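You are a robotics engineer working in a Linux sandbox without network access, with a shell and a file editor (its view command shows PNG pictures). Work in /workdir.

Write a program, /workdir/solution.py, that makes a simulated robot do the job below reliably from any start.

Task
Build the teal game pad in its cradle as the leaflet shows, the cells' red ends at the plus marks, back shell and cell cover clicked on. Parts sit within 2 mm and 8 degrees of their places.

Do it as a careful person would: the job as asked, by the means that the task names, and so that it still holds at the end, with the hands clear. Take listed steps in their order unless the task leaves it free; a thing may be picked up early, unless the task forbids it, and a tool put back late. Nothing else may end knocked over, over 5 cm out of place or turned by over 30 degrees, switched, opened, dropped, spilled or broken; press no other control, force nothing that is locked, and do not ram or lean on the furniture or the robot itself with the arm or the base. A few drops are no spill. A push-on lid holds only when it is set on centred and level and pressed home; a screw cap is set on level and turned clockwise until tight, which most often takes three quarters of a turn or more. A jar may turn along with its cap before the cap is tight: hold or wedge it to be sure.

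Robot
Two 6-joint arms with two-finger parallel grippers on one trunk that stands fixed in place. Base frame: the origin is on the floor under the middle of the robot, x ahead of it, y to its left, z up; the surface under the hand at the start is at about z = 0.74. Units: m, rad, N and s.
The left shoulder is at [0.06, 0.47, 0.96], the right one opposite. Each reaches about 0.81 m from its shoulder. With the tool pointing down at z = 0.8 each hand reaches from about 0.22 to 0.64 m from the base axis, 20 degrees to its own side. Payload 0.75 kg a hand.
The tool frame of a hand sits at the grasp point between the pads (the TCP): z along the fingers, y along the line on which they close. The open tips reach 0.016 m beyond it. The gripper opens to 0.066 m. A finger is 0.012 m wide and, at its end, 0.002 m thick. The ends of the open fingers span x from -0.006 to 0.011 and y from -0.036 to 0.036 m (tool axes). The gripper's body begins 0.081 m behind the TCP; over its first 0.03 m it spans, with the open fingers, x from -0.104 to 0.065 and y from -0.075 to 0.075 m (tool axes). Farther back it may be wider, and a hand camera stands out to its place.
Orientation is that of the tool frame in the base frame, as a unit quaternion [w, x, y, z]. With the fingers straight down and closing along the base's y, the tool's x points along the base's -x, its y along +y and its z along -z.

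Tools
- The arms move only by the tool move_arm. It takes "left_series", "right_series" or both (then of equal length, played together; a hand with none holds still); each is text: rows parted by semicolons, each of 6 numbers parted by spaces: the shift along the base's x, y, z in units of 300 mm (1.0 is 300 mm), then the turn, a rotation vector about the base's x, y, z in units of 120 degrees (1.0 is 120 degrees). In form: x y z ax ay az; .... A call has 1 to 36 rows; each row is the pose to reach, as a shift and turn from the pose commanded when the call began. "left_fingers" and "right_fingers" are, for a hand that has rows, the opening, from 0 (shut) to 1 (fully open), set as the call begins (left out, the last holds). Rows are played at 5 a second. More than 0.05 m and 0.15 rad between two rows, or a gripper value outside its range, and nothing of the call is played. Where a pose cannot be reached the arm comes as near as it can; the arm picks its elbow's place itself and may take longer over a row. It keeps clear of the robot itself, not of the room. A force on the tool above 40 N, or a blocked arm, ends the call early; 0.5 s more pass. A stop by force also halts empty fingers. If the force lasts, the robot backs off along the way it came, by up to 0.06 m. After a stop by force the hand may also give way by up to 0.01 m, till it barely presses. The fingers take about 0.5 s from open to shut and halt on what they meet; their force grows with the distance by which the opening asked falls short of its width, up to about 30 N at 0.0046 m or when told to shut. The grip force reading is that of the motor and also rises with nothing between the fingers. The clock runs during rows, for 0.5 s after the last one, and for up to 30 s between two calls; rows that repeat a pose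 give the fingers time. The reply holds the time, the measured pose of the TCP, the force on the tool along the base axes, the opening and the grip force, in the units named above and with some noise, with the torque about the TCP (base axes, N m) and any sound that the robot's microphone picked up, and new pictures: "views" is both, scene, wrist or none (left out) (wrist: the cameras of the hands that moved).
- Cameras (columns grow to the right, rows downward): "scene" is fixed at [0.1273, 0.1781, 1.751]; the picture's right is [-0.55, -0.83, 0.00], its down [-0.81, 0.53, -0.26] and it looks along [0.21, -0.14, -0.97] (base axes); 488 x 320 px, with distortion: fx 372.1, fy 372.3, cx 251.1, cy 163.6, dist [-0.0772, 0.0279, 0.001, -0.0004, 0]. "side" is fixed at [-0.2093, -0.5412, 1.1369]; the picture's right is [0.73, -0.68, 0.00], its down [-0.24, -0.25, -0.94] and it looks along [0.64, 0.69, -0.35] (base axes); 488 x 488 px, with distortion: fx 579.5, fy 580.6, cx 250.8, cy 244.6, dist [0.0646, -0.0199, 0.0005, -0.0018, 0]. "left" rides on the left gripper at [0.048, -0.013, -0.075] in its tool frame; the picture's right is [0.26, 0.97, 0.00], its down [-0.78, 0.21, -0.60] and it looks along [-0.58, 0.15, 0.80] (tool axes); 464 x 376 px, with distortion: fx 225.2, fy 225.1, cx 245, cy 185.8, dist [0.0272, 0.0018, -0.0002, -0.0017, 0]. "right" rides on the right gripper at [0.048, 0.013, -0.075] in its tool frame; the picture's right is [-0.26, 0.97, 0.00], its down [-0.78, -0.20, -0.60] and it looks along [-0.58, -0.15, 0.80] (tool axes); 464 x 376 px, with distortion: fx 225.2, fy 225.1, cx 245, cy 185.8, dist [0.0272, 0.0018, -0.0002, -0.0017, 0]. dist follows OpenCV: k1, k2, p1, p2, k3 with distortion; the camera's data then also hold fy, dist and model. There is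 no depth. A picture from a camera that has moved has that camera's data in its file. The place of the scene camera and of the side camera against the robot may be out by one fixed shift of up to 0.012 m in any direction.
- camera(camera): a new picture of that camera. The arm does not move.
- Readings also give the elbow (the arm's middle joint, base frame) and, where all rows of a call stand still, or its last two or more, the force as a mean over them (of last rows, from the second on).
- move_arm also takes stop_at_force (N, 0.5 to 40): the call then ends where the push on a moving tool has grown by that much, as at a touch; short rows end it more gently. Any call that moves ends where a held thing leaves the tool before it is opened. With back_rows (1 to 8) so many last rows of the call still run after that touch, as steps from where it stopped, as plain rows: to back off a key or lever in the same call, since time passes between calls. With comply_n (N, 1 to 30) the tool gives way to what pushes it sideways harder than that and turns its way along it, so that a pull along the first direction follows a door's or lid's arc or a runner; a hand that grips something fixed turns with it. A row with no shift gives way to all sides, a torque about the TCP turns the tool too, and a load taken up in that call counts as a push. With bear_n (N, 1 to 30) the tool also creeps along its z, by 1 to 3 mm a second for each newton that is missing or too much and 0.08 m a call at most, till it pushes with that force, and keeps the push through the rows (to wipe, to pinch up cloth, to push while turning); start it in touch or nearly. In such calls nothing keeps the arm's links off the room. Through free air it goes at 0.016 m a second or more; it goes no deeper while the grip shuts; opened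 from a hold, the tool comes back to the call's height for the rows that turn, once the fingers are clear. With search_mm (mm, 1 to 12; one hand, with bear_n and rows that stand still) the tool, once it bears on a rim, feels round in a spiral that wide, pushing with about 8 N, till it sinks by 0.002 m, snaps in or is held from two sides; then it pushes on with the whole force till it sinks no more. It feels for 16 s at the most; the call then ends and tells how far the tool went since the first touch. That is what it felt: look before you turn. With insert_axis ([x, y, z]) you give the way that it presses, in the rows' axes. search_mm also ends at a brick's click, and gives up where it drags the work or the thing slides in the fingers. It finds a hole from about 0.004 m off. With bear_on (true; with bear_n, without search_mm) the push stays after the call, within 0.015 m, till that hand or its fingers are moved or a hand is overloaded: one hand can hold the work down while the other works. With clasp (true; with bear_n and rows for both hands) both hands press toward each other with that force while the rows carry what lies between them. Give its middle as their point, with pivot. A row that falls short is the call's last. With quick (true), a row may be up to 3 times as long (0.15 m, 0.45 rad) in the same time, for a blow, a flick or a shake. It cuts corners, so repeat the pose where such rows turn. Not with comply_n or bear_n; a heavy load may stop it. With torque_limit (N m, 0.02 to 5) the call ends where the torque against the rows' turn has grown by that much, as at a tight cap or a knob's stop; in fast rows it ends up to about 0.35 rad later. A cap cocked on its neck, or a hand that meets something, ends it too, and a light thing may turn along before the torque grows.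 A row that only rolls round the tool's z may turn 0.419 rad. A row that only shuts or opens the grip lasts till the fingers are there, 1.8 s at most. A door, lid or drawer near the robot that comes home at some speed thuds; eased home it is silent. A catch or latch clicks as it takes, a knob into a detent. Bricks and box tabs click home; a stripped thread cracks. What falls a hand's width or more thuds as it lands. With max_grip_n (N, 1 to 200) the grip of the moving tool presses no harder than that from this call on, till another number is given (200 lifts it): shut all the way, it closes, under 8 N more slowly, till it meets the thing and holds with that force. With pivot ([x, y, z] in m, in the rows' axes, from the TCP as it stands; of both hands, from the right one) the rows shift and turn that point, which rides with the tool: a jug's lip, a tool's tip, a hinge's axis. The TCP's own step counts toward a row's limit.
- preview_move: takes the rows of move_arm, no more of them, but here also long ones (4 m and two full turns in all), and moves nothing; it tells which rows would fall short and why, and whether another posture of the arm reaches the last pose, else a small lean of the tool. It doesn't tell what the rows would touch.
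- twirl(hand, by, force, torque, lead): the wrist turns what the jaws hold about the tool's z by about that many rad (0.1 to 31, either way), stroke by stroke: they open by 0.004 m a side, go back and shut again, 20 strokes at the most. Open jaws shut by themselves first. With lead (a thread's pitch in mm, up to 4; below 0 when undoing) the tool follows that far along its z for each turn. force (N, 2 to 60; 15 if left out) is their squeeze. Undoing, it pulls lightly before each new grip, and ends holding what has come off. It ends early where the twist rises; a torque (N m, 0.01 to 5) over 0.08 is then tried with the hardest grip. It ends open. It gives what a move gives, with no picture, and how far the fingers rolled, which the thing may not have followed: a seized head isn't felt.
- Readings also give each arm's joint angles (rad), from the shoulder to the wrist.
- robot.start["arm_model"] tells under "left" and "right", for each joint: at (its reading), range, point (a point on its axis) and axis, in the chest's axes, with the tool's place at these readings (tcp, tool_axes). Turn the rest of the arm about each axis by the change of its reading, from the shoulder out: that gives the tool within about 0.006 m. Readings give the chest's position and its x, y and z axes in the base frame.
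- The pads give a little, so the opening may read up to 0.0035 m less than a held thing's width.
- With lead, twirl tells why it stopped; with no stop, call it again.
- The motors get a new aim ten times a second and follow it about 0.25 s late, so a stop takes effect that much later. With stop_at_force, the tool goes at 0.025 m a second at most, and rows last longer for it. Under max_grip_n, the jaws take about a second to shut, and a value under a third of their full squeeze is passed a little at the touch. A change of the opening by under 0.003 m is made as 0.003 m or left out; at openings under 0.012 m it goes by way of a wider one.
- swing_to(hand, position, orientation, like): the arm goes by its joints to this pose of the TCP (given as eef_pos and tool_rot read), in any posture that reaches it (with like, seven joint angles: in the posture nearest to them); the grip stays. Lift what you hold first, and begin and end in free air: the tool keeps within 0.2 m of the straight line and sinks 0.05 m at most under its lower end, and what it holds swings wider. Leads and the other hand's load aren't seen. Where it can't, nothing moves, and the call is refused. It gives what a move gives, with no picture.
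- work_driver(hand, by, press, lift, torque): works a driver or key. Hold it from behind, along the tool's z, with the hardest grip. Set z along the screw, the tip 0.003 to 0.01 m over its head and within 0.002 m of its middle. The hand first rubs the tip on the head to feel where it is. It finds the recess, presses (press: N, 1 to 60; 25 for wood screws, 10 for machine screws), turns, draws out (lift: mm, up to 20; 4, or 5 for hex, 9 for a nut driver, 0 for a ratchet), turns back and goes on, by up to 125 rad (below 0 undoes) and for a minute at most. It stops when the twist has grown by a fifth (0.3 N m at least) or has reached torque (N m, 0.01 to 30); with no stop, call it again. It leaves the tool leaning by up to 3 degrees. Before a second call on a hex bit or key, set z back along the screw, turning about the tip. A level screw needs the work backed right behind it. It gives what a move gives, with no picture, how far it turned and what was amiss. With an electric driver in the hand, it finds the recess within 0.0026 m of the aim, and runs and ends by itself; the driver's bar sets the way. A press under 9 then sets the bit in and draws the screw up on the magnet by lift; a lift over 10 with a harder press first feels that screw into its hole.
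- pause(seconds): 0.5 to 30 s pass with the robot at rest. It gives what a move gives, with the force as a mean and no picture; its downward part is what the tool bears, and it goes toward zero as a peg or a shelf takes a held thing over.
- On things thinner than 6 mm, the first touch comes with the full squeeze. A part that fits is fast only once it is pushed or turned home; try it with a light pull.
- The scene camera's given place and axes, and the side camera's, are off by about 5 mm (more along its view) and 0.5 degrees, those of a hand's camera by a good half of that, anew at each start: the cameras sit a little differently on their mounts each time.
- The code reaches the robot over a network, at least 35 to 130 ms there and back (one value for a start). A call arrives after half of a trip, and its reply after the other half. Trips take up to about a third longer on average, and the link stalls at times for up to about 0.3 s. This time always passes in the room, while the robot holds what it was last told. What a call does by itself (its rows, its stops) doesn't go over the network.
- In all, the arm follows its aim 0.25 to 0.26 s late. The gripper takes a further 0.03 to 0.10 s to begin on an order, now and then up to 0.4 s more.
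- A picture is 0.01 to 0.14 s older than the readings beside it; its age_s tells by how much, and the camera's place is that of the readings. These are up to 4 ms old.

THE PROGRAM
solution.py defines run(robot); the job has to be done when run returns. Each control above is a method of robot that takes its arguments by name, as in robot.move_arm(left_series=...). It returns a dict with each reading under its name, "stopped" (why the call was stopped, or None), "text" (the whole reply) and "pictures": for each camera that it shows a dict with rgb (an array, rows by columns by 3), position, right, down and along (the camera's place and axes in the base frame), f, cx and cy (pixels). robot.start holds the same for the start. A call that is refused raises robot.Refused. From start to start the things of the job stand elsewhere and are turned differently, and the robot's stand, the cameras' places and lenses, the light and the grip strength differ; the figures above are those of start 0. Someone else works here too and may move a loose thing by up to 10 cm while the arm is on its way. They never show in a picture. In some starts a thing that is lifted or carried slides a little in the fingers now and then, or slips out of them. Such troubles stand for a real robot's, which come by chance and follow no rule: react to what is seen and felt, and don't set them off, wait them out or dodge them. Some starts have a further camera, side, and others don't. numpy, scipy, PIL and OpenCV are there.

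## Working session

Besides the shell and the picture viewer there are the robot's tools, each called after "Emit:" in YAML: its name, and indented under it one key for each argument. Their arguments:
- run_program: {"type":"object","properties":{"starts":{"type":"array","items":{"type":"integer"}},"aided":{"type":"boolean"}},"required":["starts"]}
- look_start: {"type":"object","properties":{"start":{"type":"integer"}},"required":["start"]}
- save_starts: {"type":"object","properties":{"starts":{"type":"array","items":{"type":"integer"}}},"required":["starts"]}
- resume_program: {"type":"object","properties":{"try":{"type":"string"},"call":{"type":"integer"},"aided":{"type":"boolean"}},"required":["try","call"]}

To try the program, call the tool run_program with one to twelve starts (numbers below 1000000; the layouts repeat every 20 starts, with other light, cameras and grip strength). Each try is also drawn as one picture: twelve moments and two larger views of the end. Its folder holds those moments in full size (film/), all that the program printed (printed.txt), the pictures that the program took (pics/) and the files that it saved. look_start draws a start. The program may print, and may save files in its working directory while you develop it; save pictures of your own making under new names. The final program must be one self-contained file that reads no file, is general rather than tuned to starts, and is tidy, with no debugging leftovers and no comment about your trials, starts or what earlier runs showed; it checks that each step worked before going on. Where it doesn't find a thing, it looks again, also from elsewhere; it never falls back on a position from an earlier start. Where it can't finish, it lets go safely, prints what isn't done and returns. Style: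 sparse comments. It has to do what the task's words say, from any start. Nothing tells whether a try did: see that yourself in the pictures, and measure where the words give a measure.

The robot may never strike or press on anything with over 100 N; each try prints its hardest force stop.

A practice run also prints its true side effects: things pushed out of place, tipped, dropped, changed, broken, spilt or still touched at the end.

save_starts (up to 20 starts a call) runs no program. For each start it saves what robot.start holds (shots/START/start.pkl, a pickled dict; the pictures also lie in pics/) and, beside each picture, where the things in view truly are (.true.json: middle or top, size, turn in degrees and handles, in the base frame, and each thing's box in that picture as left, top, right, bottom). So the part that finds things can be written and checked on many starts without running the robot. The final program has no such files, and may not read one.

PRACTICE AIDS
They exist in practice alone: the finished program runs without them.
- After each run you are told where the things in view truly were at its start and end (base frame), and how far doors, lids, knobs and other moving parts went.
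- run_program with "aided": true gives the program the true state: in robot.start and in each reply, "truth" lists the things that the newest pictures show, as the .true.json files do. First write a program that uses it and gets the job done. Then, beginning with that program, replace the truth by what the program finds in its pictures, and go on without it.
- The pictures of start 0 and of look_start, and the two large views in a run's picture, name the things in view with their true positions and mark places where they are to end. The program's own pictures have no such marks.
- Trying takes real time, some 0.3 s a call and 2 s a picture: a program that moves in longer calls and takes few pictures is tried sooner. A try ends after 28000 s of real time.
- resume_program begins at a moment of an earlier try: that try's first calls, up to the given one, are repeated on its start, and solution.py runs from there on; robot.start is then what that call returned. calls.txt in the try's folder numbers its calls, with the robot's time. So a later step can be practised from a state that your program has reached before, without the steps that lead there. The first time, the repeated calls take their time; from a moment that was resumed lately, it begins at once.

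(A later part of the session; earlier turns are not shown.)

```bash
cd /workdir && sed -n 1,330p src/i_job.py
```

```text
# ---------------------------------------------------------------- the job

SHELL_FLOOR = TABLE + 14.6
EMPTY = 0.8
OVERVIEW = ((270, 330, -15), (420, 330, -10), (540, 330, 5), (520, 130, 10), (420, 90, -10), (270, 90, -15))
SHELL_VIEWS = ((50, 10, 0, 210), (165, 10, 15, 180), (100, 0, -20, 160), (-20, -15, -15, 160), (-85, 0, 20, 170), (-160, 20, 0, 160))
CHECK_VIEWS = ((180, 27), (0, 38), (90, 36), (-90, 36))
SURVEY = ((150, 270), (0, 270), (-150, 270), (-150, 130), (-150, 0), (150, 130), (150, 0),
          (170, -140), (170, -280), (110, -390), (0, -270), (-20, -400), (-150, -400), (-150, -270), (-150, -140), (0, -140))


def slanted(azimuth, slant):
    return spin(Z * np.radians(azimuth)) @ spin(-Y * np.radians(slant)) @ -Z


def landmark(find):
    kind, T = find.thing.kind, settled(find.thing)
    return T, looseness(kind, T, 30, 0.5, 0.2, 10), [seen for seen in find.sightings if seen.support > 0.45]


def repose(views):
    for view in views:
        view.pose = view.arm.tool_at(view.q) @ view.arm.mount


class Insertion:
    """Steers a load into its seat by eye; where it lands on a rim, it is wiggled under a light push.

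    Shifts are given outward from the arm's shoulder and across that."""

    def __init__(self, job, arm, step, seat):
        self.job, self.arm, self.step, self.seat, self.thing = job, arm, step, seat, arm.load
        outward = unit((carry(job.front.pose, seat[:3, 3]) - arm.shoulder) * (1, 1, 0))
        self.axes, self.at = np.c_[outward, np.cross(Z, outward), Z], None

    def tool(self, height, shift=(-0.3, 0), turn=(0, 0, 0)):
        return nudged(self.job.front.pose @ self.seat, np.r_[self.axes @ (*shift, height), turn]) @ inverse(self.arm.hold)

    def hover(self, height):
        return self.tool(self.step.stroke + height)

    def look(self, radius=0.0):
        """How far the load is off its seat."""
        if not self.job.watch_load(self.arm) and radius:
            raise Setback(f'the {self.thing.kind.name} slid in the fingers')
        self.job.watch_base(self.arm, self.step.base, radius)
        error = difference(self.thing.pose, self.job.front.pose @ self.seat)
        trace('  ' + __import__('sys')._getframe(1).f_code.co_name.upper(), self.thing.kind.name, np.r_[error[:3] @ self.axes, error[3:] * 57], self.arm.force @ self.axes)  # dev
        self.at = error[:3] @ self.axes
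        return self.at

    def wiggle(self, height, count):
        kind, slack, phase = self.thing.kind, self.step.slack, np.arange(1, 33) / 32
        swell = np.sin(np.pi * phase) ** 0.6
        sways = np.c_[(-1) ** count * (1 + 0.5 * count) * np.sin(2 * np.pi * phase), (4 + count) * swell * np.sin(10 * np.pi * phase)]
        twist = 0.07 * count if kind is CROSS else min(0.05, 0.7 / kind.shape.radius) * (kind.turns != ROUND)
        turns = np.outer(twist * swell * np.sin(7 * np.pi * phase), Z)
        tools = [self.tool(max(height - drop, slack - 2), *sway) for drop, *sway in zip(1.8 + 1.7 * phase, sways, turns)]
        tools += [self.tool(max(height - drop, slack - 3), (0, 0)) for drop in (3.8, 4.4)]
        self.arm.follow(list(self.arm.joints_for(np.array(tools))), free=False, look=True)
        return self.look()

    def lower(self, height):
        self.arm.go(self.tool(height), 1, rest=2, free=False, look=True)
        return self.look()

    def drive(self, height, newtons):
        self.arm.go(self.tool(max(height - 4, -1)), 1, free=False)
        self.arm.push(newtons, look=True)
        return self.look()

    def sink(self):
        """Tells whether the load went in."""
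        step = self.step
        height, stalls, entered = step.stroke + 1.5, 0, step.stroke - 0.9 if step.fit == 'tight' else 0.45 * step.stroke
        for _ in range(8):
            aim = height - 4 if height > step.slack + 4.5 else step.slack - 1
            before, (*aside, height) = height, self.wiggle(height, stalls) if stalls else self.lower(aim)
            stalls = 0 if height < (before - 1.2 if stalls else aim + 1.4) else stalls + 1
            enough = entered if stalls or step.fit == 'tight' else step.slack + 1.2
            if height < enough or stalls > (0 if step.fit == 'snap' else 2) or np.hypot(*aside) > 3.8:
                break
        for newtons in (15, 23, 31) if step.fit == 'tight' and height < step.stroke - 0.3 and np.hypot(*aside) < 1.8 else ():
            *aside, height = self.drive(height, newtons)
            if not 1.2 < height < entered:
                break
        return np.hypot(*aside) < 3 and (step.fit == 'snap' or height < max(entered, 0.6 * step.stroke))

    def run(self):
        arm, hides_base = self.arm, self.thing.kind is BACK
        if hides_base:
            arm.travel(shifted(self.hover(27), -50 * X), look=True)
            self.look(5)
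        arm.travel(self.hover(22), look=True)
        self.look(0 if hides_base else 5)
        for attempt in range(5):
            if attempt:
                arm.relax()
                arm.go(lifted(arm.tool, 8), 2, free=False)
                arm.go(self.hover(14), 3, look=True)
                self.look(3)
            for height in (9, 5, 1.5):
                arm.go(self.hover(height), 4 if height > 5 else 1.5, look=True)
                self.look()
            if self.sink():
                return
        raise Setback(f'the {self.thing.kind.name} does not go in')


class Hooking(Insertion):
    """A shoulder key dips its low corner into the notch, is drawn against the wall, then along it, then down.

    Shifts are given toward the key's low side and away from the shell."""

    def __init__(self, job, arm, step, seat):
        super().__init__(job, arm, step, seat)
        self.axes = job.front.pose[:3, :3] * (arm.sign, 1, 1)

    def hover(self, height):
        inward = 0.25 * min(height, 12) + 0.3
        return self.tool(self.step.stroke + height, (inward - 3.2, 1.5 - inward), np.radians(-1.2 * self.arm.sign) * Z)

    def slide(self, *target, sway=0.0):
        phase = np.linspace(0, 1, 25 if sway else 3 + int(np.linalg.norm(target - self.at)))[1:]
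        tools = []
        for (*shift, height), wave in zip(self.at + np.outer(phase, target - self.at), sway * np.sin(6 * np.pi * phase)):
            turn = np.radians((1.2 + 0.5 * wave) * Z + np.clip(8 - height, 0, 3) * self.axes[:, 1])
            tools.append(self.tool(height, np.add(shift, wave), -self.arm.sign * turn))
        self.arm.follow(self.arm.creep(tools), rest=2, free=False, look=True)
        return self.look()

    def sink(self):
        any(self.slide(-3.2, 1.5, height)[2] < 11.7 for height in (10.6, 9.4, 8.2))
        if self.at[2] > 13.3 or self.slide(-2.2, -2.3, 9.8)[1] < -1.9:
            return False
        if self.at[2] > 9.9 and not any(self.slide(-2.5, -1.3, height)[2] < 9.9 for height in (8.4, 7, 5.6)):
            return False
        if not any(self.slide(along, -1.4, 7.8)[0] > -1.2 for along in (1.5, 3)):
            return False
        sway = 0
        for _ in range(5):
            along, out, height = self.at
            if height < 4.6 or sway > 3 or max(abs(along), abs(out)) > 2.2:
                break
            sway += 1.5 * (self.slide(along + 0.4, out, max(height - 5, 2.5 - sway / 2), sway=sway)[2] > height - 1.5)
        return self.at[2] < 6.3 and abs(self.at[1]) < 2.2


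class Job:
    def __init__(self, robot):
        self.robot = robot
        self.arms = [Arm(robot, side) for side in ('left', 'right')]
        self.busy = self.front = self.mat = self.bare = self.grasp = self.width = None
        self.things, self.last_seen = [], {}

    # ------------------------------------------------------------ looking

    def use(self, arm):
        if self.busy not in (None, arm):
            self.busy.travel(self.busy.home)
        self.busy = arm

    def view_from(self, arm, T):
        self.use(arm)
        arm.travel(T, look=True, opening=FULL_GAP)
        return arm.picture

    def view_of(self, target, distance=160, ray=slanted(0, 12)):
        options = [(*viewpoint(arm, target, distance, ray), arm) for arm in self.arms]
        _, T, arm = min(options, key=lambda option: option[0] + 0.7 * (option[2] is not self.busy))
        return self.view_from(arm, T)

    def survey(self):
        """Calibrates the arms and cameras on the front shell and on the parts that it finds."""
        for arm in self.arms:
            arm.swing(arm.joints_for(arm.home))
        views = []
        for arm in self.arms[::-1]:
            own = [self.view_from(arm, aimed((x, -arm.sign * y, 925), 0, lean)) for x, y, lean in OVERVIEW]
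            arm.mount = measure_mount(own, arm.nominal_mount)
            for view in own:
                mask_fingers(view, arm.mount, view.gap)
            views += own
        repose(views)
        self.set_mat(views)
        shell = self.find_shell(views)
        for x, y in SURVEY:
            views.append(self.view_of(np.r_[self.mat + (x, y), TABLE], 190))
        balance(views, self.mat)
        self.things = [self.front, Thing(CRADLE, self.front.pose, local=np.eye(4))]
        marks = find_parts(views, self.mat, self.things, [[SQUARE, CELL, CROSS, MOTOR, KEYS['pink'], KEYS['purple']]])
        self.move_shell(calibrate(self.arms, [shell] + [landmark(find) for find in marks if find.score > 0.45])[0])
        trace('calib2', self.front.pose[:3, 3], heading(self.front.pose), [a.errors * 1000 for a in self.arms])  # dev
        repose(views)
        self.set_mat(views)
        groups = [[BACK], [BOARD, SQUARE, COVER], [NARROW, CELL, CROSS], [SHOULDER, MOTOR, MENU, *KEYS.values()]]
        for find in find_parts(views, self.mat, self.things, groups):
            find.thing.sure = find.score > 0.46
            self.things.append(find.thing)
        dump(what='survey', mat=self.mat, front=self.front.pose, things=[(t.kind.name, t.pose) for t in self.things], arms=[(a.mount, a.errors) for a in self.arms])  # dev

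    def set_mat(self, views):
        balance(views, self.arms[0].mat)
        self.mat, self.bare = find_mat(views)
        for arm in self.arms:
            arm.mat = self.mat

    def find_shell(self, views):
        """Looks at the front shell from all round with both hands and returns it as a landmark."""
        area = np.linalg.norm(BENCH - self.mat, axis=2) < 65
        spots = likely_spots(views, FRONT, [lifted(np.eye(4), SHELL_FLOOR - TABLE)], area, 1)
        if not spots:
            raise Setback('the front shell is not on the mat')
        T = expected = turned(Z, -90, spots[0][0][:3, 3])
        trace('mat', self.mat, 'shell', T[:3, 3])  # dev
        prior, seen = doubt(30, 0.5, 0.1, 5), []
        for arm in self.arms:
            outward = np.degrees(np.arctan2(*(T[:3, 3] - arm.shoulder)[1::-1]))
            for roll, lean, side, distance in SHELL_VIEWS * 2:
                count = sum(s.picture.arm is arm for s in seen)
                if count == len(SHELL_VIEWS):
                    break
                ray = spin(Z * np.radians(outward)) @ spin(X * np.radians(side)) @ slanted(0, lean + 15)
                view = self.view_from(arm, viewpoint(arm, T[:3, 3], distance, ray, outward + roll)[1])
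                views.append(view)
                guesses = [lifted(T, rise) @ turned(Z, yaw) for yaw in ((-9, -6, -3, 0, 3, 6, 9) if count < 3 else (0,))
                           for rise in ((-10, 0, 10) if count < 1 else (0,))]
                start = max((sweep(view, FRONT.shape, U, 40 if count < 2 else 12) for U in guesses), key=lambda item: item[0])[1]
                sighting = fit(view, FRONT.shape, start, doubt(30, 30, 10, 10), (6, 4, 3, 2, 1.5, 1, 0.8, 0.8))
                trace('shell', arm.side, sighting.support, sighting.count)  # dev
                if sighting.support > 0.45 and sighting.count > 150:
                    seen.append(sighting)
                    T, = calibrate(self.arms, [(expected, prior, seen)])
            if count < 3:
                raise Setback('the front shell cannot be made out')
        repose(views)
        self.front = Thing(FRONT, T, local=np.eye(4))
        trace('calib', T[:3, 3], heading(T), [a.errors * 1000 for a in self.arms])  # dev
        return expected, prior, seen

    def move_shell(self, T):
        for thing in self.things:
            if thing.local is not None:
                thing.pose = T @ thing.local

    def sight(self, picture, thing, prior, radius=0.0, mean=None):
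        others = screens(self.things, thing)
        start = sweep(picture, thing.kind.shape, thing.pose, radius, others)[1] if radius else thing.pose
        seen = fit(picture, thing.kind.shape, start, prior, (3, 2, 1.5, 1, 0.8, 0.8), others, thing.pose if mean is None else mean)
        shown(seen, thing)  # dev
        return seen

    def watch_base(self, arm, kind, radius=0.0):
        base = next(thing for thing in self.things if thing.kind is kind and thing.local is not None)
        wide, mean = doubt(3, 2, 0.3, 1), levelled(base.pose)
        seen = self.sight(arm.picture, base, wide if radius else doubt(0.7, 0.5, 0.2, 0.3), radius, mean)
        if seen.support < 0.52:
            seen = max(seen, self.sight(arm.picture, base, wide, 7, mean), key=lambda other: other.support + 0.04 * (other is seen))
        trace('   base', seen.support, seen.count, difference(seen.pose, base.pose) * [1, 1, 1, 57, 57, 57])  # dev
        if seen.support > 0.35 and seen.count > 50:
            self.move_shell(seen.pose @ inverse(base.local))

    def watch_load(self, arm, loose=0.5):
        """Finds how the load sits between the fingers; tells whether that is still about as it was taken."""
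        thing, axes, expected = arm.load, both(arm.tool[:3, :3]), arm.tool @ arm.hold
        if arm.gap < EMPTY:
            raise Setback(f'the {thing.kind.name} left the fingers')

        def sight(turn, slack, twist, radius):
            thing.pose = arm.tool @ turned(Y, turn, TIP) @ pose(-TIP) @ arm.hold
            prior = axes @ np.diag(np.r_[slack, 0.5, slack, np.radians([0.6, twist, 0.6])] ** -2.0) @ axes.T
            ray = np.r_[unit(thing.middle - arm.picture.pose[:3, 3]), 0, 0, 0]
            prior += looseness(thing.kind, thing.pose, 99, 99, 99, 99) + 40 * np.outer(ray, ray)
            return self.sight(arm.picture, thing, prior, radius)

        def slide(hold, grasp):
            return np.linalg.norm(difference(inverse(hold) @ pose(TIP), grasp @ pose(TIP)).reshape(2, 3), axis=1)

        def worth(seen):
            return seen.evidence - slide(inverse(arm.tool) @ seen.pose, inverse(arm.hold)) @ (0.4, 9)

        seen = sight(0, loose, 1, 0)
        if seen.support < 0.45:
            wide = max(sight(0, 3, 1.5, 4), sight(0, 4, 1.5, 13), *(sight(turn, 4, 5, 13) for turn in (-12, 12, -25, 25)), key=worth)
            if worth(wide) > 1.15 * seen.evidence + 6 and wide.support > seen.support + 0.04:
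                seen = wide
        trace('   held', seen.support, seen.count, axes.T @ difference(seen.pose, expected) * [1, 1, 1, 57, 57, 57])  # dev
        thing.pose = seen.pose if seen.support > thing.kind.clarity else expected
        arm.hold = inverse(arm.tool) @ thing.pose
        return seen.support > 0.24 and arm.holds(self.width) and (slide(arm.hold, self.grasp) < (3.5, 0.15)).all()

    def read_turn(self, thing):
        """The cross key shows its turn only by the square post on its back."""
        moment = 0
        for azimuth in (0, 120, 240):
            view = self.view_of(thing.middle, 125, slanted(azimuth, 13))
            seen = self.sight(view, thing, looseness(CROSS, thing.pose, 8, 0.5, 0.5, 1), 10)
            if seen.support > CROSS.clarity:
                thing.pose = seen.pose
                moment += squareness(view, seen.pose @ pose(17.5 * Z))
        trace('   turn', np.degrees(np.angle(moment)) / 4, abs(moment))  # dev
        thing.pose = thing.pose @ turned(Z, np.degrees(np.angle(moment)) / 4)

    def forget(self, thing):
        self.things.remove(thing)
        self.last_seen[thing.kind] = thing.middle

    def seek(self, kind, tries):
        """Looks for a part close to where it was last, then round about, then over the whole bench."""
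        last, turn = self.last_seen.pop(kind, None), CHANCE.uniform(0, 360)
        near = np.r_[self.mat if last is None else last[:2], TABLE]
        rounds = [(60, [(near, 150, slanted(turn + azimuth, 22)) for azimuth in (0, 120, 240)]),
                  (170, [(near + spin(Z * np.radians(turn + 60 * k)) @ X * 85, 170, slanted(turn, 12)) for k in range(6)]),
                  (999, [(np.r_[self.mat + at + CHANCE.uniform(-30, 30, 2), TABLE], 180, slanted(turn, 12)) for at in SURVEY])]
        rivals, views = (MENU, KEYS['white']) if kind in (MENU, KEYS['white']) else (kind,), []
        for radius, looks in rounds[2 * (last is None):]:
            views += [self.view_of(np.maximum(target, (TRUNK + 30, -999, 0)), *look) for target, *look in looks]
            balance(views, self.mat)
            area = search_area(self.mat, [thing for thing in self.things if thing.local is None])
            area *= np.linalg.norm(BENCH - near[:2], axis=2) < radius
            finds = [find for rival in rivals for anyhow in (False, True) for find in search(views, rival, self.things, area, anyhow)]
            finds = [find for find in assign(finds, self.things, needed) if find.thing.kind is kind]
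            trace('seek', kind.name, radius, *[f'{f.score:.2f}@{f.thing.middle.round()} up{f.thing.pose[2, 2]:.2f}' for f in finds[:3]])  # dev
            if finds and finds[0].score > max({60: 0.43, 170: 0.46, 999: 0.3}[radius] - 0.015 * tries, 0.27):
                finds[0].thing.sure = radius < 999 or finds[0].score > 0.5
                self.things.append(finds[0].thing)
                return finds[0].thing
        raise Setback(f'no {kind.name} is to be seen')
```

```bash
cd /workdir && sed -n 330,630p src/i_job.py; cat dev/rec.py
```

```text
        raise Setback(f'no {kind.name} is to be seen')

    def free_spots(self, thing):
        """Spots of bare mat with room for the thing and the fingers, each nearest to a handy place."""
        taken = cv2.blur(self.bare, (5, 5)) < 0.35
        taken |= (abs(BENCH - self.mat) > MAT / 2).any(2)
        for other in self.things:
            if other is not thing:
                taken[bench_cells(carry(other.pose, other.kind.shape.skin[0]))] = True
        room = PITCH * cv2.distanceTransform((~taken).astype(np.uint8), cv2.DIST_L2, 5)
        spots = BENCH[room >= min(thing.kind.shape.radius + 18, 0.9 * room.max())]
        return [spots[np.linalg.norm(spots - handy, axis=1).argmin()] for handy in ((310, 0), (350, 150), (350, -150), (450, 260), (450, -260))]

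    # ------------------------------------------------------------ handling

    def room(self, thing, tool, width):
        """The opening for which the fingers have room beside the thing."""
        return width + Relief([other for other in self.things if other is not thing], thing.middle).stroke(tool, width)

    def pick(self, plan):
        arm, thing, kind = plan.arm, plan.thing, plan.thing.kind
        self.use(arm)
        known = thing.pose = plan.pick @ inverse(plan.grasp)
        thing.local = None
        prior = looseness(kind, known, 8, *((2, 3) if kind is BOARD else (0.5, 0.5)), 8)
        top = carry(known, kind.shape.corners)[:, 2].max() - carry(plan.pick, TIP)[2]

        def look(radius):
            seen = self.sight(arm.picture, thing, prior, radius, known)
            trace('   see', seen.support, seen.count, difference(seen.pose, thing.pose) * [1, 1, 1, 57, 57, 57])  # dev
            if seen.support > kind.clarity and seen.count > 25:
                thing.pose = seen.pose
            elif radius > 2:
                self.forget(thing)
                raise Setback(f'the {kind.name} is not where it was')
            return both(arm.tool[:3, :3]).T @ difference(thing.pose @ plan.grasp, arm.tool)

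        opening = self.room(thing, plan.pick, plan.width)
        arm.travel(lifted(plan.pick, top + 28), look=True, opening=opening + 3, max_grip_n=kind.squeeze)
        look(10)
        if (np.linalg.norm(difference(thing.pose, known).reshape(2, 3), axis=1) > (7, 0.17)).any():
            return False
        for attempt in range(4):
            if attempt:
                arm.go(lifted(arm.tool, top + 14), 3, look=True)
                look(2)
            for height in (top + 8, top + 2.5, 0):
                arm.go(lifted(thing.pose @ plan.grasp, height), 4 if height > top + 5 else 1.5, free=height > 0, look=True, opening=opening)
                miss = look(2 * (height > top + 5))
            if (abs(miss[:3]) < np.array([1.2 + kind.shape.radius / 40, 2, 1.1]) * (1 + attempt / 4)).all():
                break
            trace('   miss', miss)  # dev
        arm.stay(6, opening=0)
        trace('   gap', arm.gap, plan.width, arm.reply[arm.side + '_grasp_force'], 'miss', miss * [1, 1, 1, 57, 57, 57])  # dev
        if not arm.holds(plan.width) or abs(miss[2]) > 3:
            self.forget(thing)
            self.let_go(arm, max(arm.gap + 6, opening))
            raise Setback(f'the grip on the {kind.name} failed')
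        arm.load, arm.hold = thing, nudged(inverse(plan.grasp), miss * (1, 0, 1, 0, 1, 0))
        self.grasp, self.width = plan.grasp, plan.width
        arm.go(lifted(arm.tool, 20), 6, look=True)
        self.watch_load(arm, 1)
        return True

    def let_go(self, arm, opening):
        arm.relax()
        arm.stay(4, opening=opening)
        if arm.gap < arm.opening - 1:
            trace('   blocked', arm.gap, arm.opening)  # dev
            arm.stay(3, opening=min(arm.opening - 3, arm.gap - 1))
        arm.load = None
        arm.go(lifted(arm.tool, 30), 5, free=False, look=True)

    def put_down(self, arm, goal):
        thing = arm.load
        arm.travel(lifted(goal @ inverse(arm.hold), 15), look=True)
        self.watch_load(arm)
        arm.go(lifted(goal @ inverse(arm.hold), 5), 2.5)
        arm.go(lifted(goal @ inverse(arm.hold), -1), 1.5, rest=2, free=False)
        thing.pose = shifted(goal, (arm.tool @ arm.hold - goal)[:3, 3] * (1, 1, 0))
        self.let_go(arm, self.room(thing, arm.tool, max(self.width, arm.gap)))

    def set_aside(self, arm):
        kind, spots = arm.load.kind, self.free_spots(arm.load)
        rests = np.vstack([rest @ kind.symmetries[:1 if rest[2, 2] > 0.99 else None] for rest in kind.rests])
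        goals = np.vstack([turned(Z, yaw, (*spot, TABLE)) @ rests for spot in spots for yaw in range(0, 360, 15)])
        tools = goals @ inverse(arm.hold)
        cost = np.minimum(strain(arm, tools) + strain(arm, lifted(tools, 65)), 99) + 10 * tools[:, 2, 2]
        cost += np.tile([kind.tumble(rest) / 12 for rest in rests], len(goals) // len(rests))
        cost += 200 * (carry_all(tools, HAND_CORNERS)[..., 2].min(1) < TABLE - 2)
        for share in np.array_split(np.arange(len(goals)), len(spots)):
            cost[share] += Relief([thing for thing in self.things if thing is not arm.load], goals[share[0], :3, 3]).clash(kind.shape, goals[share])
        self.put_down(arm, goals[cost.argmin()])

    def press(self, thing, newtons, whim):
        """Presses straight down on the middle of a part with the fingertips."""
        kind, anyhow = thing.kind, range(0, 360, 15)
        top = np.r_[thing.middle[:2], carry(thing.pose, kind.shape.corners)[:, 2].max() + 2.5]
        yaws, opening = {BACK: ((90, 270), FULL_GAP), CELL: ((0, 180), 4), COVER: (anyhow, 28), SQUARE: (anyhow, 16),
                         NARROW: ((90, 270), 16), SHOULDER: ((90, 270), 4)}.get(kind, (anyhow, 3))
        tools = np.array([aimed(top, heading(self.front.pose) + yaw, lean) @ turned(X, side) @ pose(-TIP)
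                          for yaw in yaws for lean in range(-40, 41, 4) for side in ((-20, -10, 0, 10, 20) if opening < 5 else (0,))])
        costs = np.array([strain(arm, lifted(tools, -20)) + strain(arm, lifted(tools, 40)) + 30 * tools[:, 2, 2] + (arm is not self.busy) for arm in self.arms])
        which, k = np.unravel_index((costs + whim * CHANCE.random(costs.shape)).argmin(), costs.shape)
        arm, local = self.arms[which], inverse(self.front.pose) @ tools[k]
        dip = top[2] - carry(tools[k], on_fingers(finger_section(TIP[2]), opening))[..., 2].min()
        self.use(arm)
        arm.travel(lifted(tools[k], dip + 25), look=True, opening=opening)
        self.watch_base(arm, {CELL: BOARD, BACK: BACK, COVER: BACK}.get(kind, FRONT), 4)
        for height in (10, 4, -1.5):
            arm.go(lifted(self.front.pose @ local, height + dip * (kind is not CELL)), 1.5 + height / 4 * (height > 0), free=height > 0)
        trace(' PRESS', kind.name, arm.side, angle(tools[k][:3, 2], -Z), dip)  # dev
        with contextlib.suppress(Setback):
            arm.push(newtons)
        arm.travel(lifted(tools[k], dip + 30), look=True)

    def locate(self, view, base):
        """The view with its camera's pose in the shell's frame, as the base in the picture tells it."""
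        self.watch_base(view.arm, base, 4)
        return view, inverse(self.front.pose) @ view.pose

    def misfit(self, thing, step, cameras):
        """Measures a part in the views; tells how far it is off its pose, in units of what may pass."""
        kind, others = thing.kind, screens(self.things, thing)
        for view, camera in cameras.items():
            view.pose = self.front.pose @ camera
        balance(list(cameras), self.mat)
        views = list(cameras) if len(cameras) <= 5 else ranked(list(cameras), thing.middle, kind.shape.radius, others)[:5]
        find = max((examine(views, kind, lifted(thing.pose, rise * step.stroke), others, 3, 5) for rise in (0, 0.5, 1)), key=lambda find: find.score)
        error = both(self.front.pose[:3, :3]).T @ difference(*(T @ pose(kind.shape.middle) for T in (find.thing.pose, thing.pose)))
        trace(' CHECK', kind.name, find.score, error * [1, 1, 1, 57, 57, 57], [round(float(s.support), 2) for s in find.sightings])  # dev
        dump(what='check', kind=kind.name, error=error, score=find.score, cameras=list(cameras.values()))  # dev
        return find, error / np.r_[1.6, 1.6, 1.5, np.radians([11 if kind is SHOULDER else 6, 6, 6])]

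    def inspect(self, thing, step, seat):
        """Looks at a part in its seat from several sides and returns its misfit."""
        thing.pose, thing.local, thing.sure = self.front.pose @ seat, seat, False
        cameras = dict([self.locate(self.busy.picture, step.base)])
        for pair in (CHECK_VIEWS[:2], CHECK_VIEWS[2:]):
            cameras.update(self.locate(self.view_of(thing.middle, 125, slanted(*look)), step.base) for look in pair)
            find, error = self.misfit(thing, step, cameras)
            if find.score > 0.45 and (np.delete(abs(error), [2] * (step.fit == 'snap')) < 0.75).all():
                break
        if find.score < 0.3:
            self.forget(thing)
            raise Setback(f'the {thing.kind.name} is not in its seat')
        thing.pose, thing.local, thing.sure = find.thing.pose, inverse(self.front.pose) @ find.thing.pose, True
        return error

    def review(self, kinds):
        """Makes sure that the seated parts of these kinds are still in place, before another one hides them."""
        trace('REVIEW')  # dev
        cameras = dict(self.locate(self.view_of(carry(self.front.pose, (x, 5, 0)), 135, slanted(*look)), FRONT)
                       for x in (-45, 45) for look in CHECK_VIEWS)
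        for thing in [thing for thing in self.things if thing.step and thing.kind in kinds]:
            find, error = self.misfit(thing, thing.step, cameras)
            if find.score < 0.25 or (abs(error) > 1.15).any():
                step, thing.step = thing.step, None
                self.view_of(thing.middle, 125)
                self.secure(thing, step, thing.local, self.snaps)

    def secure(self, thing, step, seat, snaps):
        """Checks the part in its seat, and presses it home where it lies true but high, or has not clicked."""
        for attempt in itertools.count():
            if step.fit == 'snap' and self.snaps > snaps:
                break
            error = self.inspect(thing, step, seat)
            if (abs(error) < 1).all() and (step.fit != 'snap' or attempt == 3):
                break
            entered = 1.5 * error[2] < step.stroke + {'loose': -1, 'tight': 0, 'snap': 2.5}[step.fit]
            if attempt == (1 if step.fit == 'loose' else 3) or thing.kind is BOARD or not entered or abs(np.delete(error, 2)).max() > 1.4:
                raise Setback(f'the {thing.kind.name} does not sit right')
            self.press(thing, 11 if step.fit == 'loose' else 35, 3 * attempt)
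        thing.step, thing.local = step, seat
        self.move_shell(self.front.pose)

    @property
    def snaps(self):
        return sum(arm.snaps for arm in self.arms)

    def place(self, plan, step):
        arm, thing, snaps = plan.arm, plan.thing, self.snaps
        goal = lifted(inverse(self.front.pose) @ plan.put @ inverse(plan.grasp), -step.slack)
        (Hooking if thing.kind is SHOULDER else Insertion)(self, arm, step, goal).run()
        self.let_go(arm, plan.width + 4 if thing.kind is SQUARE else self.room(thing, arm.tool, plan.width))
        self.secure(thing, step, step.nearest_seat(goal), snaps)

    def plan(self, thing, step, detour, whim):
        goals = np.array([step.goals(self.front.pose, arm) for arm in self.arms])
        return plan_transfer(self.arms, self.things, thing, goals, self.free_spots(thing), detour, whim)

    def relay(self, plan):
        fallen = plan.thing.kind.tumble(plan.pick @ inverse(plan.grasp)) > FALLEN
        self.put_down(plan.arm, plan.put @ inverse(plan.grasp))
        if fallen:
            self.forget(plan.thing)

    def clear_away(self, things):
        """Moves the first of these loose things that can be moved to a free spot."""
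        for thing in things:
            plan = self.plan(thing, next(step for step in STEPS if step.kind is thing.kind), -99, 1)
            told(plan)  # dev
            if np.isfinite(plan.cost) and not plan.seats:
                if self.pick(plan):
                    self.relay(plan)
                return

    def fetch(self, step, tries):
        """Looks for a part that is missing; it may lie in its seat, or under the board."""
        try:
            thing = self.seek(step.kind, tries)
        except Setback:
            self.clear_away([thing for thing in self.things if thing.kind is BOARD and not thing.step and thing.middle[2] > TABLE + 10])
            raise
        seat = step.nearest_seat(inverse(self.front.pose) @ thing.pose)
        if (abs(difference(self.front.pose @ seat, thing.pose)) < (3, 3, step.stroke + 3, 0.3, 0.3, 0.3)).all():
            self.secure(thing, step, seat, self.snaps)

    def advance(self, step, tries, setbacks):
        """Takes a part one leg nearer to its seat."""
        loose = [thing for thing in self.things if thing.kind is step.kind and not thing.step]
        if not loose or step.kind in self.last_seen:
            return self.fetch(step, tries)
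        loose = [thing for thing in loose if (abs(carry(inverse(self.front.pose), thing.middle)) < (95, 45, 99)).all()] or loose
        if step.kind is CROSS and loose[0].sure and loose[0].pose[2, 2] > 0.9:
            self.read_turn(loose[0])
        plan = min((self.plan(thing, step, 3 + setbacks, 0.5 * setbacks) for thing in loose), key=lambda plan: plan.cost + 3 * (not plan.thing.sure))
        told(plan)  # dev
        if not plan.thing.sure:
            self.forget(plan.thing)
        elif not np.isfinite(plan.cost):
            self.clear_away(neighbours(self.things, plan.thing))
            self.forget(plan.thing)
            raise Setback(f'the {step.kind.name} cannot be reached')
        elif self.pick(plan):
            self.place(plan, step) if plan.seats else self.relay(plan)

    def recover(self):
        """Leaves the working hand empty, with its load put down or noted as lost."""
        arm = self.busy
        arm.stay(6)
        if arm.gap > EMPTY:
            self.set_aside(arm)
        else:
            arm.load.pose = arm.tool @ arm.hold
            self.forget(arm.load)
            self.let_go(arm, self.width + 4)

    def open_steps(self):
        return [step for step in STEPS if not any(thing.step is step for thing in self.things)]

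    def build(self):
        tries, setbacks, reviewed = dict.fromkeys(STEPS, 0), dict.fromkeys(STEPS, 0), set()
        while self.open_steps() and tries[step := self.open_steps()[0]] < 18:
            checkpoint(self)  # dev
            try:
                if self.busy.load:
                    self.recover()
                if step.hides and step not in reviewed:
                    self.review(step.hides)
                    reviewed.add(step)
                self.advance(step, tries[step], setbacks[step])
            except (Setback, self.robot.Refused) as setback:
                print(f'{step.kind.name}: {setback}')
                trace('SETBACK', setback)  # dev
                setbacks[step] += 1
                if setbacks[step] > 4: break  # dev
            tries[step] += 1

    def finish(self):
        """Lets go and takes the hands clear."""
        for arm in sorted(self.arms, key=lambda arm: arm is not self.busy):
            for _ in range(3):
                with contextlib.suppress(Setback, self.robot.Refused):
                    if arm.load:
                        self.recover()
                    arm.travel(arm.home)
                    break


def run(robot):
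    robot = Recorder(robot)  # dev
    job = Job(robot)
    if restore(job): job.survey = lambda: 0  # dev
    skip_steps()  # dev
    for _ in range(3):
        try:
            job.survey()
        except (Setback, robot.Refused) as setback:
            print(f'survey: {setback}')
        else:
            job.build()
            break
    job.finish()
    left = [step.kind.name for step in job.open_steps()]
    print('Not done: ' + ', '.join(left) if left else 'The game pad is built.')
    print('real', round(time.time() - _T0), 'cpu', round(time.process_time()), 'sim', job.busy.reply['clock'], 'MB', __import__('resource').getrusage(0).ru_maxrss // 1024)  # dev


import os, pickle, time
_T0 = time.time()
_CALLS = [0]
def trace(*a):
    with open('trace.txt', 'a') as f:
        with np.printoptions(precision=2, suppress=True, linewidth=200):
            print(f'[{_CALLS[0]}]', *[round(float(x), 2) if isinstance(x, (float, np.floating)) else x for x in a], file=f)
def dump(**k):
    with open('log.pkl', 'ab') as f: pickle.dump(dict(call=_CALLS[0], **k), f)
def record(arm, path, free):
    dump(what='follow', side=arm.side, path=np.array(path), free=free, q=arm.q, aim=arm.aim, seen=arm.picture is not None, errors=arm.errors.copy(), force=arm.force)
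def slim(r):
    r = {k: v for k, v in r.items() if k not in ('text',)}
    if r.get('pictures'): r['pictures'] = {n: {k: v for k, v in p.items() if k != 'rgb'} for n, p in r['pictures'].items()}
    return r
class Recorder:
    def __init__(self, robot):
        self.robot, self.start, self.Refused = robot, robot.start, robot.Refused
        dump(what='start', reply=slim(robot.start))
    def __getattr__(self, name):
        def call(**k):
            r = getattr(self.robot, name)(**k); _CALLS[0] += 1
            dump(what='call', name=name, args=k, reply=slim(r))
            extra = {k: v for k, v in r.items() if v and not k.startswith(('left_', 'right_', 'chest', 'clock', 'text', 'pictures', 'truth', 'stops so')) and 'joints allow' not in k}
            if extra: trace(extra)
            return r
        return call
def shown(sighting, thing, why=''):
    dump(what='sight', side=sighting.picture.arm.side, kind=thing.kind.name, camera=sighting.camera, pose=sighting.pose, support=sighting.support, count=sighting.count, why=why, mount=sighting.picture.arm.mount, gap=sighting.picture.gap)

KINDS = {k.name: k for k in [*KEYS.values(), MENU, CROSS, MOTOR, SHOULDER, SQUARE, NARROW, BOARD, CELL, BACK, COVER, FRONT, CRADLE]}
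_ARM = ('mount', 'errors', 'encoder_bias', 'drift_doubt', 'opening', 'hold', 'aim', 'astray', 'mat', 'q')
def checkpoint(job):
    state = dict(clock=job.busy.reply['clock'], busy=job.arms.index(job.busy), mat=job.mat, bare=(job.bare * 255).astype(np.uint8), width=job.width, grasp=job.grasp,
                 things=[(t.kind.name, t.pose, STEPS.index(t.step) if t.step else None, t.local, t.sure) for t in job.things],
                 last={k.name: v for k, v in job.last_seen.items()},
                 arms=[({k: getattr(a, k) for k in _ARM}, job.things.index(a.load) if a.load else None) for a in job.arms])
    os.makedirs('states', exist_ok=True)
    with open(f'states/{_CALLS[0]}.pkl', 'wb') as f: pickle.dump(state, f)
def load_state(job, state):
    job.things = [Thing(KINDS[n], T, None if s is None else STEPS[s], *L) for n, T, s, *L in state['things']]
    job.front, job.mat, job.bare, job.width = job.things[0], state['mat'], state['bare'].astype(np.float32) / 255, state['width']
    job.grasp = state.get('grasp')
    job.busy, job.last_seen = job.arms[state['busy']], {KINDS[k]: v for k, v in state['last'].items()}
    for a, (d, load) in zip(job.arms, state['arms']):
        a.__dict__.update(d); a.load = None if load is None else job.things[load]
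def restore(job):
    if job.robot.start['clock'] < 1: return False
    import glob
    s = os.getcwd().split('_start')[-1].split('_')[0]
    for f in sorted(glob.glob(f'../*_start{s}*/states/*.pkl'), reverse=True):
        state = pickle.load(open(f, 'rb'))
        if abs(state['clock'] - job.robot.start['clock']) < 0.02:
            load_state(job, state); _CALLS[0] = int(os.path.basename(f)[:-4]); trace('restored', f); return True
    raise SystemExit('no state')
def skip_steps():
    n = int(os.getcwd().split('_start')[-1].split('_')[0])
    todo = {1: STEPS[4:], 2: STEPS[14:], 3: STEPS[7:11] + STEPS[14:], 4: STEPS[9:11] + STEPS[14:], 5: STEPS[9:11]}.get(n // 100, STEPS)
    Job.open_steps = lambda self: [step for step in todo if not any(thing.step is step for thing in self.things)]
def told(plan):
    trace('STEP', plan.thing.kind.name, plan.arm.side, plan.cost, 'seat' if plan.seats else 'relay', 'lean', angle(plan.pick[:3, 2], -Z), angle(plan.put[:3, 2], -Z), plan.thing.middle, 'width', plan.width, plan.thing.sure, 'at', carry(plan.grasp, TIP))
```

```bash
cd /workdir && cat dev/t85.py dev/t89.py dev/t88.py dev/t57.py; cat tr.sh; cat build.sh; df -h /workdir | tail -1; du -sh runs
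```

```text
exec(open('/workdir/dev/t67.py').read().split("if __name__")[0])
seen=set()
for d in sorted(glob.glob('/workdir/runs/02[1-4]_start*'),reverse=True):
    run=d.split('/')[-1];n=int(run.split('start')[1])
    if n%20 in seen or n>=100 or not glob.glob(d+'/states/*'): continue
    seen.add(n%20)
    arms,things=state(run,0)
    F=things[0].pose
    keep=[t for t in things if t.kind in (FRONT,CRADLE,SHOULDER,BACK,BOARD)]
    keep+=[Thing(s.kind,F@s.seat,s,s.seat) for s in STEPS[:9]]
    for i,t in zip((9,10),[t for t in things if t.kind is SHOULDER]):
        t0=time.time();rep(run,plan_transfer(arms,keep,t,np.array([STEPS[i].goals(F,a) for a in arms]),spots,3),t0,t.kind)
exec(open('/workdir/dev/t57.py').read())
job=jobat(sys.argv[1],int(sys.argv[2]));step=STEPS[int(sys.argv[3])];t=[t for t in job.things if t.kind is step.kind and not t.step][0]
others=[o for o in job.things if o is not t];G,W,own=t.kind.grasps
for a in job.arms:
    goals=step.goals(job.front.pose,a);R=Relief(others,goals[0,:3,3])
    c,tools=grasp_costs(a,t.kind,goals,R,RELEASE_STROKE);f,ft=grasp_costs(a,t.kind,t.pose@t.kind.symmetries,Relief(others,t.middle),PICK_STROKE)
    k=c.argmin(0);c=c.min(0);f=f.min(0)
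    print(a.side,(a.errors*1000).round(0))
    for g in np.argsort(own+1.5*c)[:7]:
        T=tools[k[g],g]
        print('  put %.1f own %.1f pick %.1f'%(c[g],own[g],f[g]),'lean %.0f'%angle(T[:3,2],-Z),carry(G[g],TIP).round(1),W[g],'q',a.joints_for(T).round(2),'strain %.1f %.1f'%(strain(a,T[None])[0],strain(a,lifted(T[None],65))[0]),'crowd %.1f'%R.crowding(T[None],W[g:g+1],RELEASE_STROKE)[0])
exec(open('/workdir/dev/t57.py').read())
job=jobat('025_start533',207);t=[t for t in job.things if t.kind is SHOULDER and not t.step][0];step=STEPS[10]
p=job.plan(t,step,3,0);a=p.arm;a.load=t;a.hold=inverse(p.grasp)
goal=lifted(inverse(job.front.pose)@p.put@inverse(p.grasp),-step.slack)
H=Hooking(job,a,step,goal);a.q=a.joints_for(H.hover(1.5))
def follow(path,**k):
    a.q=path[-1];print('   q',a.q[1:3].round(4),len(path))
def look(radius=0):
    t.pose=a.tool@a.hold;e=difference(t.pose,job.front.pose@goal);print(e[:3]@H.axes,e[3:]@H.axes*57,'low z',carry(inverse(job.front.pose)@t.pose,np.array([[15.85,0,0],[-15.85,0,0]]))@(np.array([[a.sign,0,0],[0,1,0],[0,0,1]])).ravel().reshape(3,3));return e[:3]@H.axes
a.follow=follow;H.look=look
print(a.side,p.seats,p.cost,[a.joints_for(H.hover(h))[1:3].round(4).tolist() for h in (22,9,5,1.5)])
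H.at=look()
for tg in ((-3.2,1.5,10.6),(-2.2,-.55,9.8),(0,-.5,7.8),(0,-.5,2.8)): H.slide(*tg)
exec(open('/workdir/dev/logs.py').read())
import time
K={k.name:k for k in [*KEYS.values(),MENU,CROSS,MOTOR,SHOULDER,SQUARE,NARROW,BOARD,CELL,BACK,COVER,FRONT,CRADLE]}
def state(run,c):
    A=arms_of(run);arms=list(A.values())
    fs=sorted(glob.glob(f'/workdir/runs/{run}/states/*.pkl'),key=lambda f:abs(int(f.split('/')[-1][:-4])-c))
    st=pickle.load(open(fs[0],'rb'))
    return arms,[Thing(K[n],T,None if s is None else STEPS[s],*L) for n,T,s,*L in st['things']]
_r=open('/workdir/dev/rec.py').read();exec(_r[_r.index('KINDS ='):_r.index('def restore')])
def jobat(run,c):
    job=Job.__new__(Job);job.arms=list(arms_of(run).values())
    load_state(job,pickle.load(open(sorted(glob.glob(f'/workdir/runs/{run}/states/*.pkl'),key=lambda f:abs(int(f.split('/')[-1][:-4])-c))[0],'rb')))
    return job
#!/bin/bash
# tr.sh RUN [from] [to] [pattern]
awk -v a=${2:-0} -v b=${3:-99999} '{n=substr($1,2)+0; if(n>=a&&n<=b)print}' /workdir/runs/$1/trace.txt | grep -E "${4:-STEP|LAND|WIGGLE|PUSH|turn|CHECK|SETBACK|seek|gap|PRESS|push|heard|stopped}" | sed -E 's/ +/ /g; s/\[ /[/g; s/ \]/]/g' | cut -c1-${W:-150}
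#!/bin/bash
cd /workdir; cat src/*.py dev/rec.py "$@" > solution.py; python -c "import ast;ast.parse(open('solution.py').read())"
/dev/vda        252G  5.4G   76G   7% /
3.7G	runs
```

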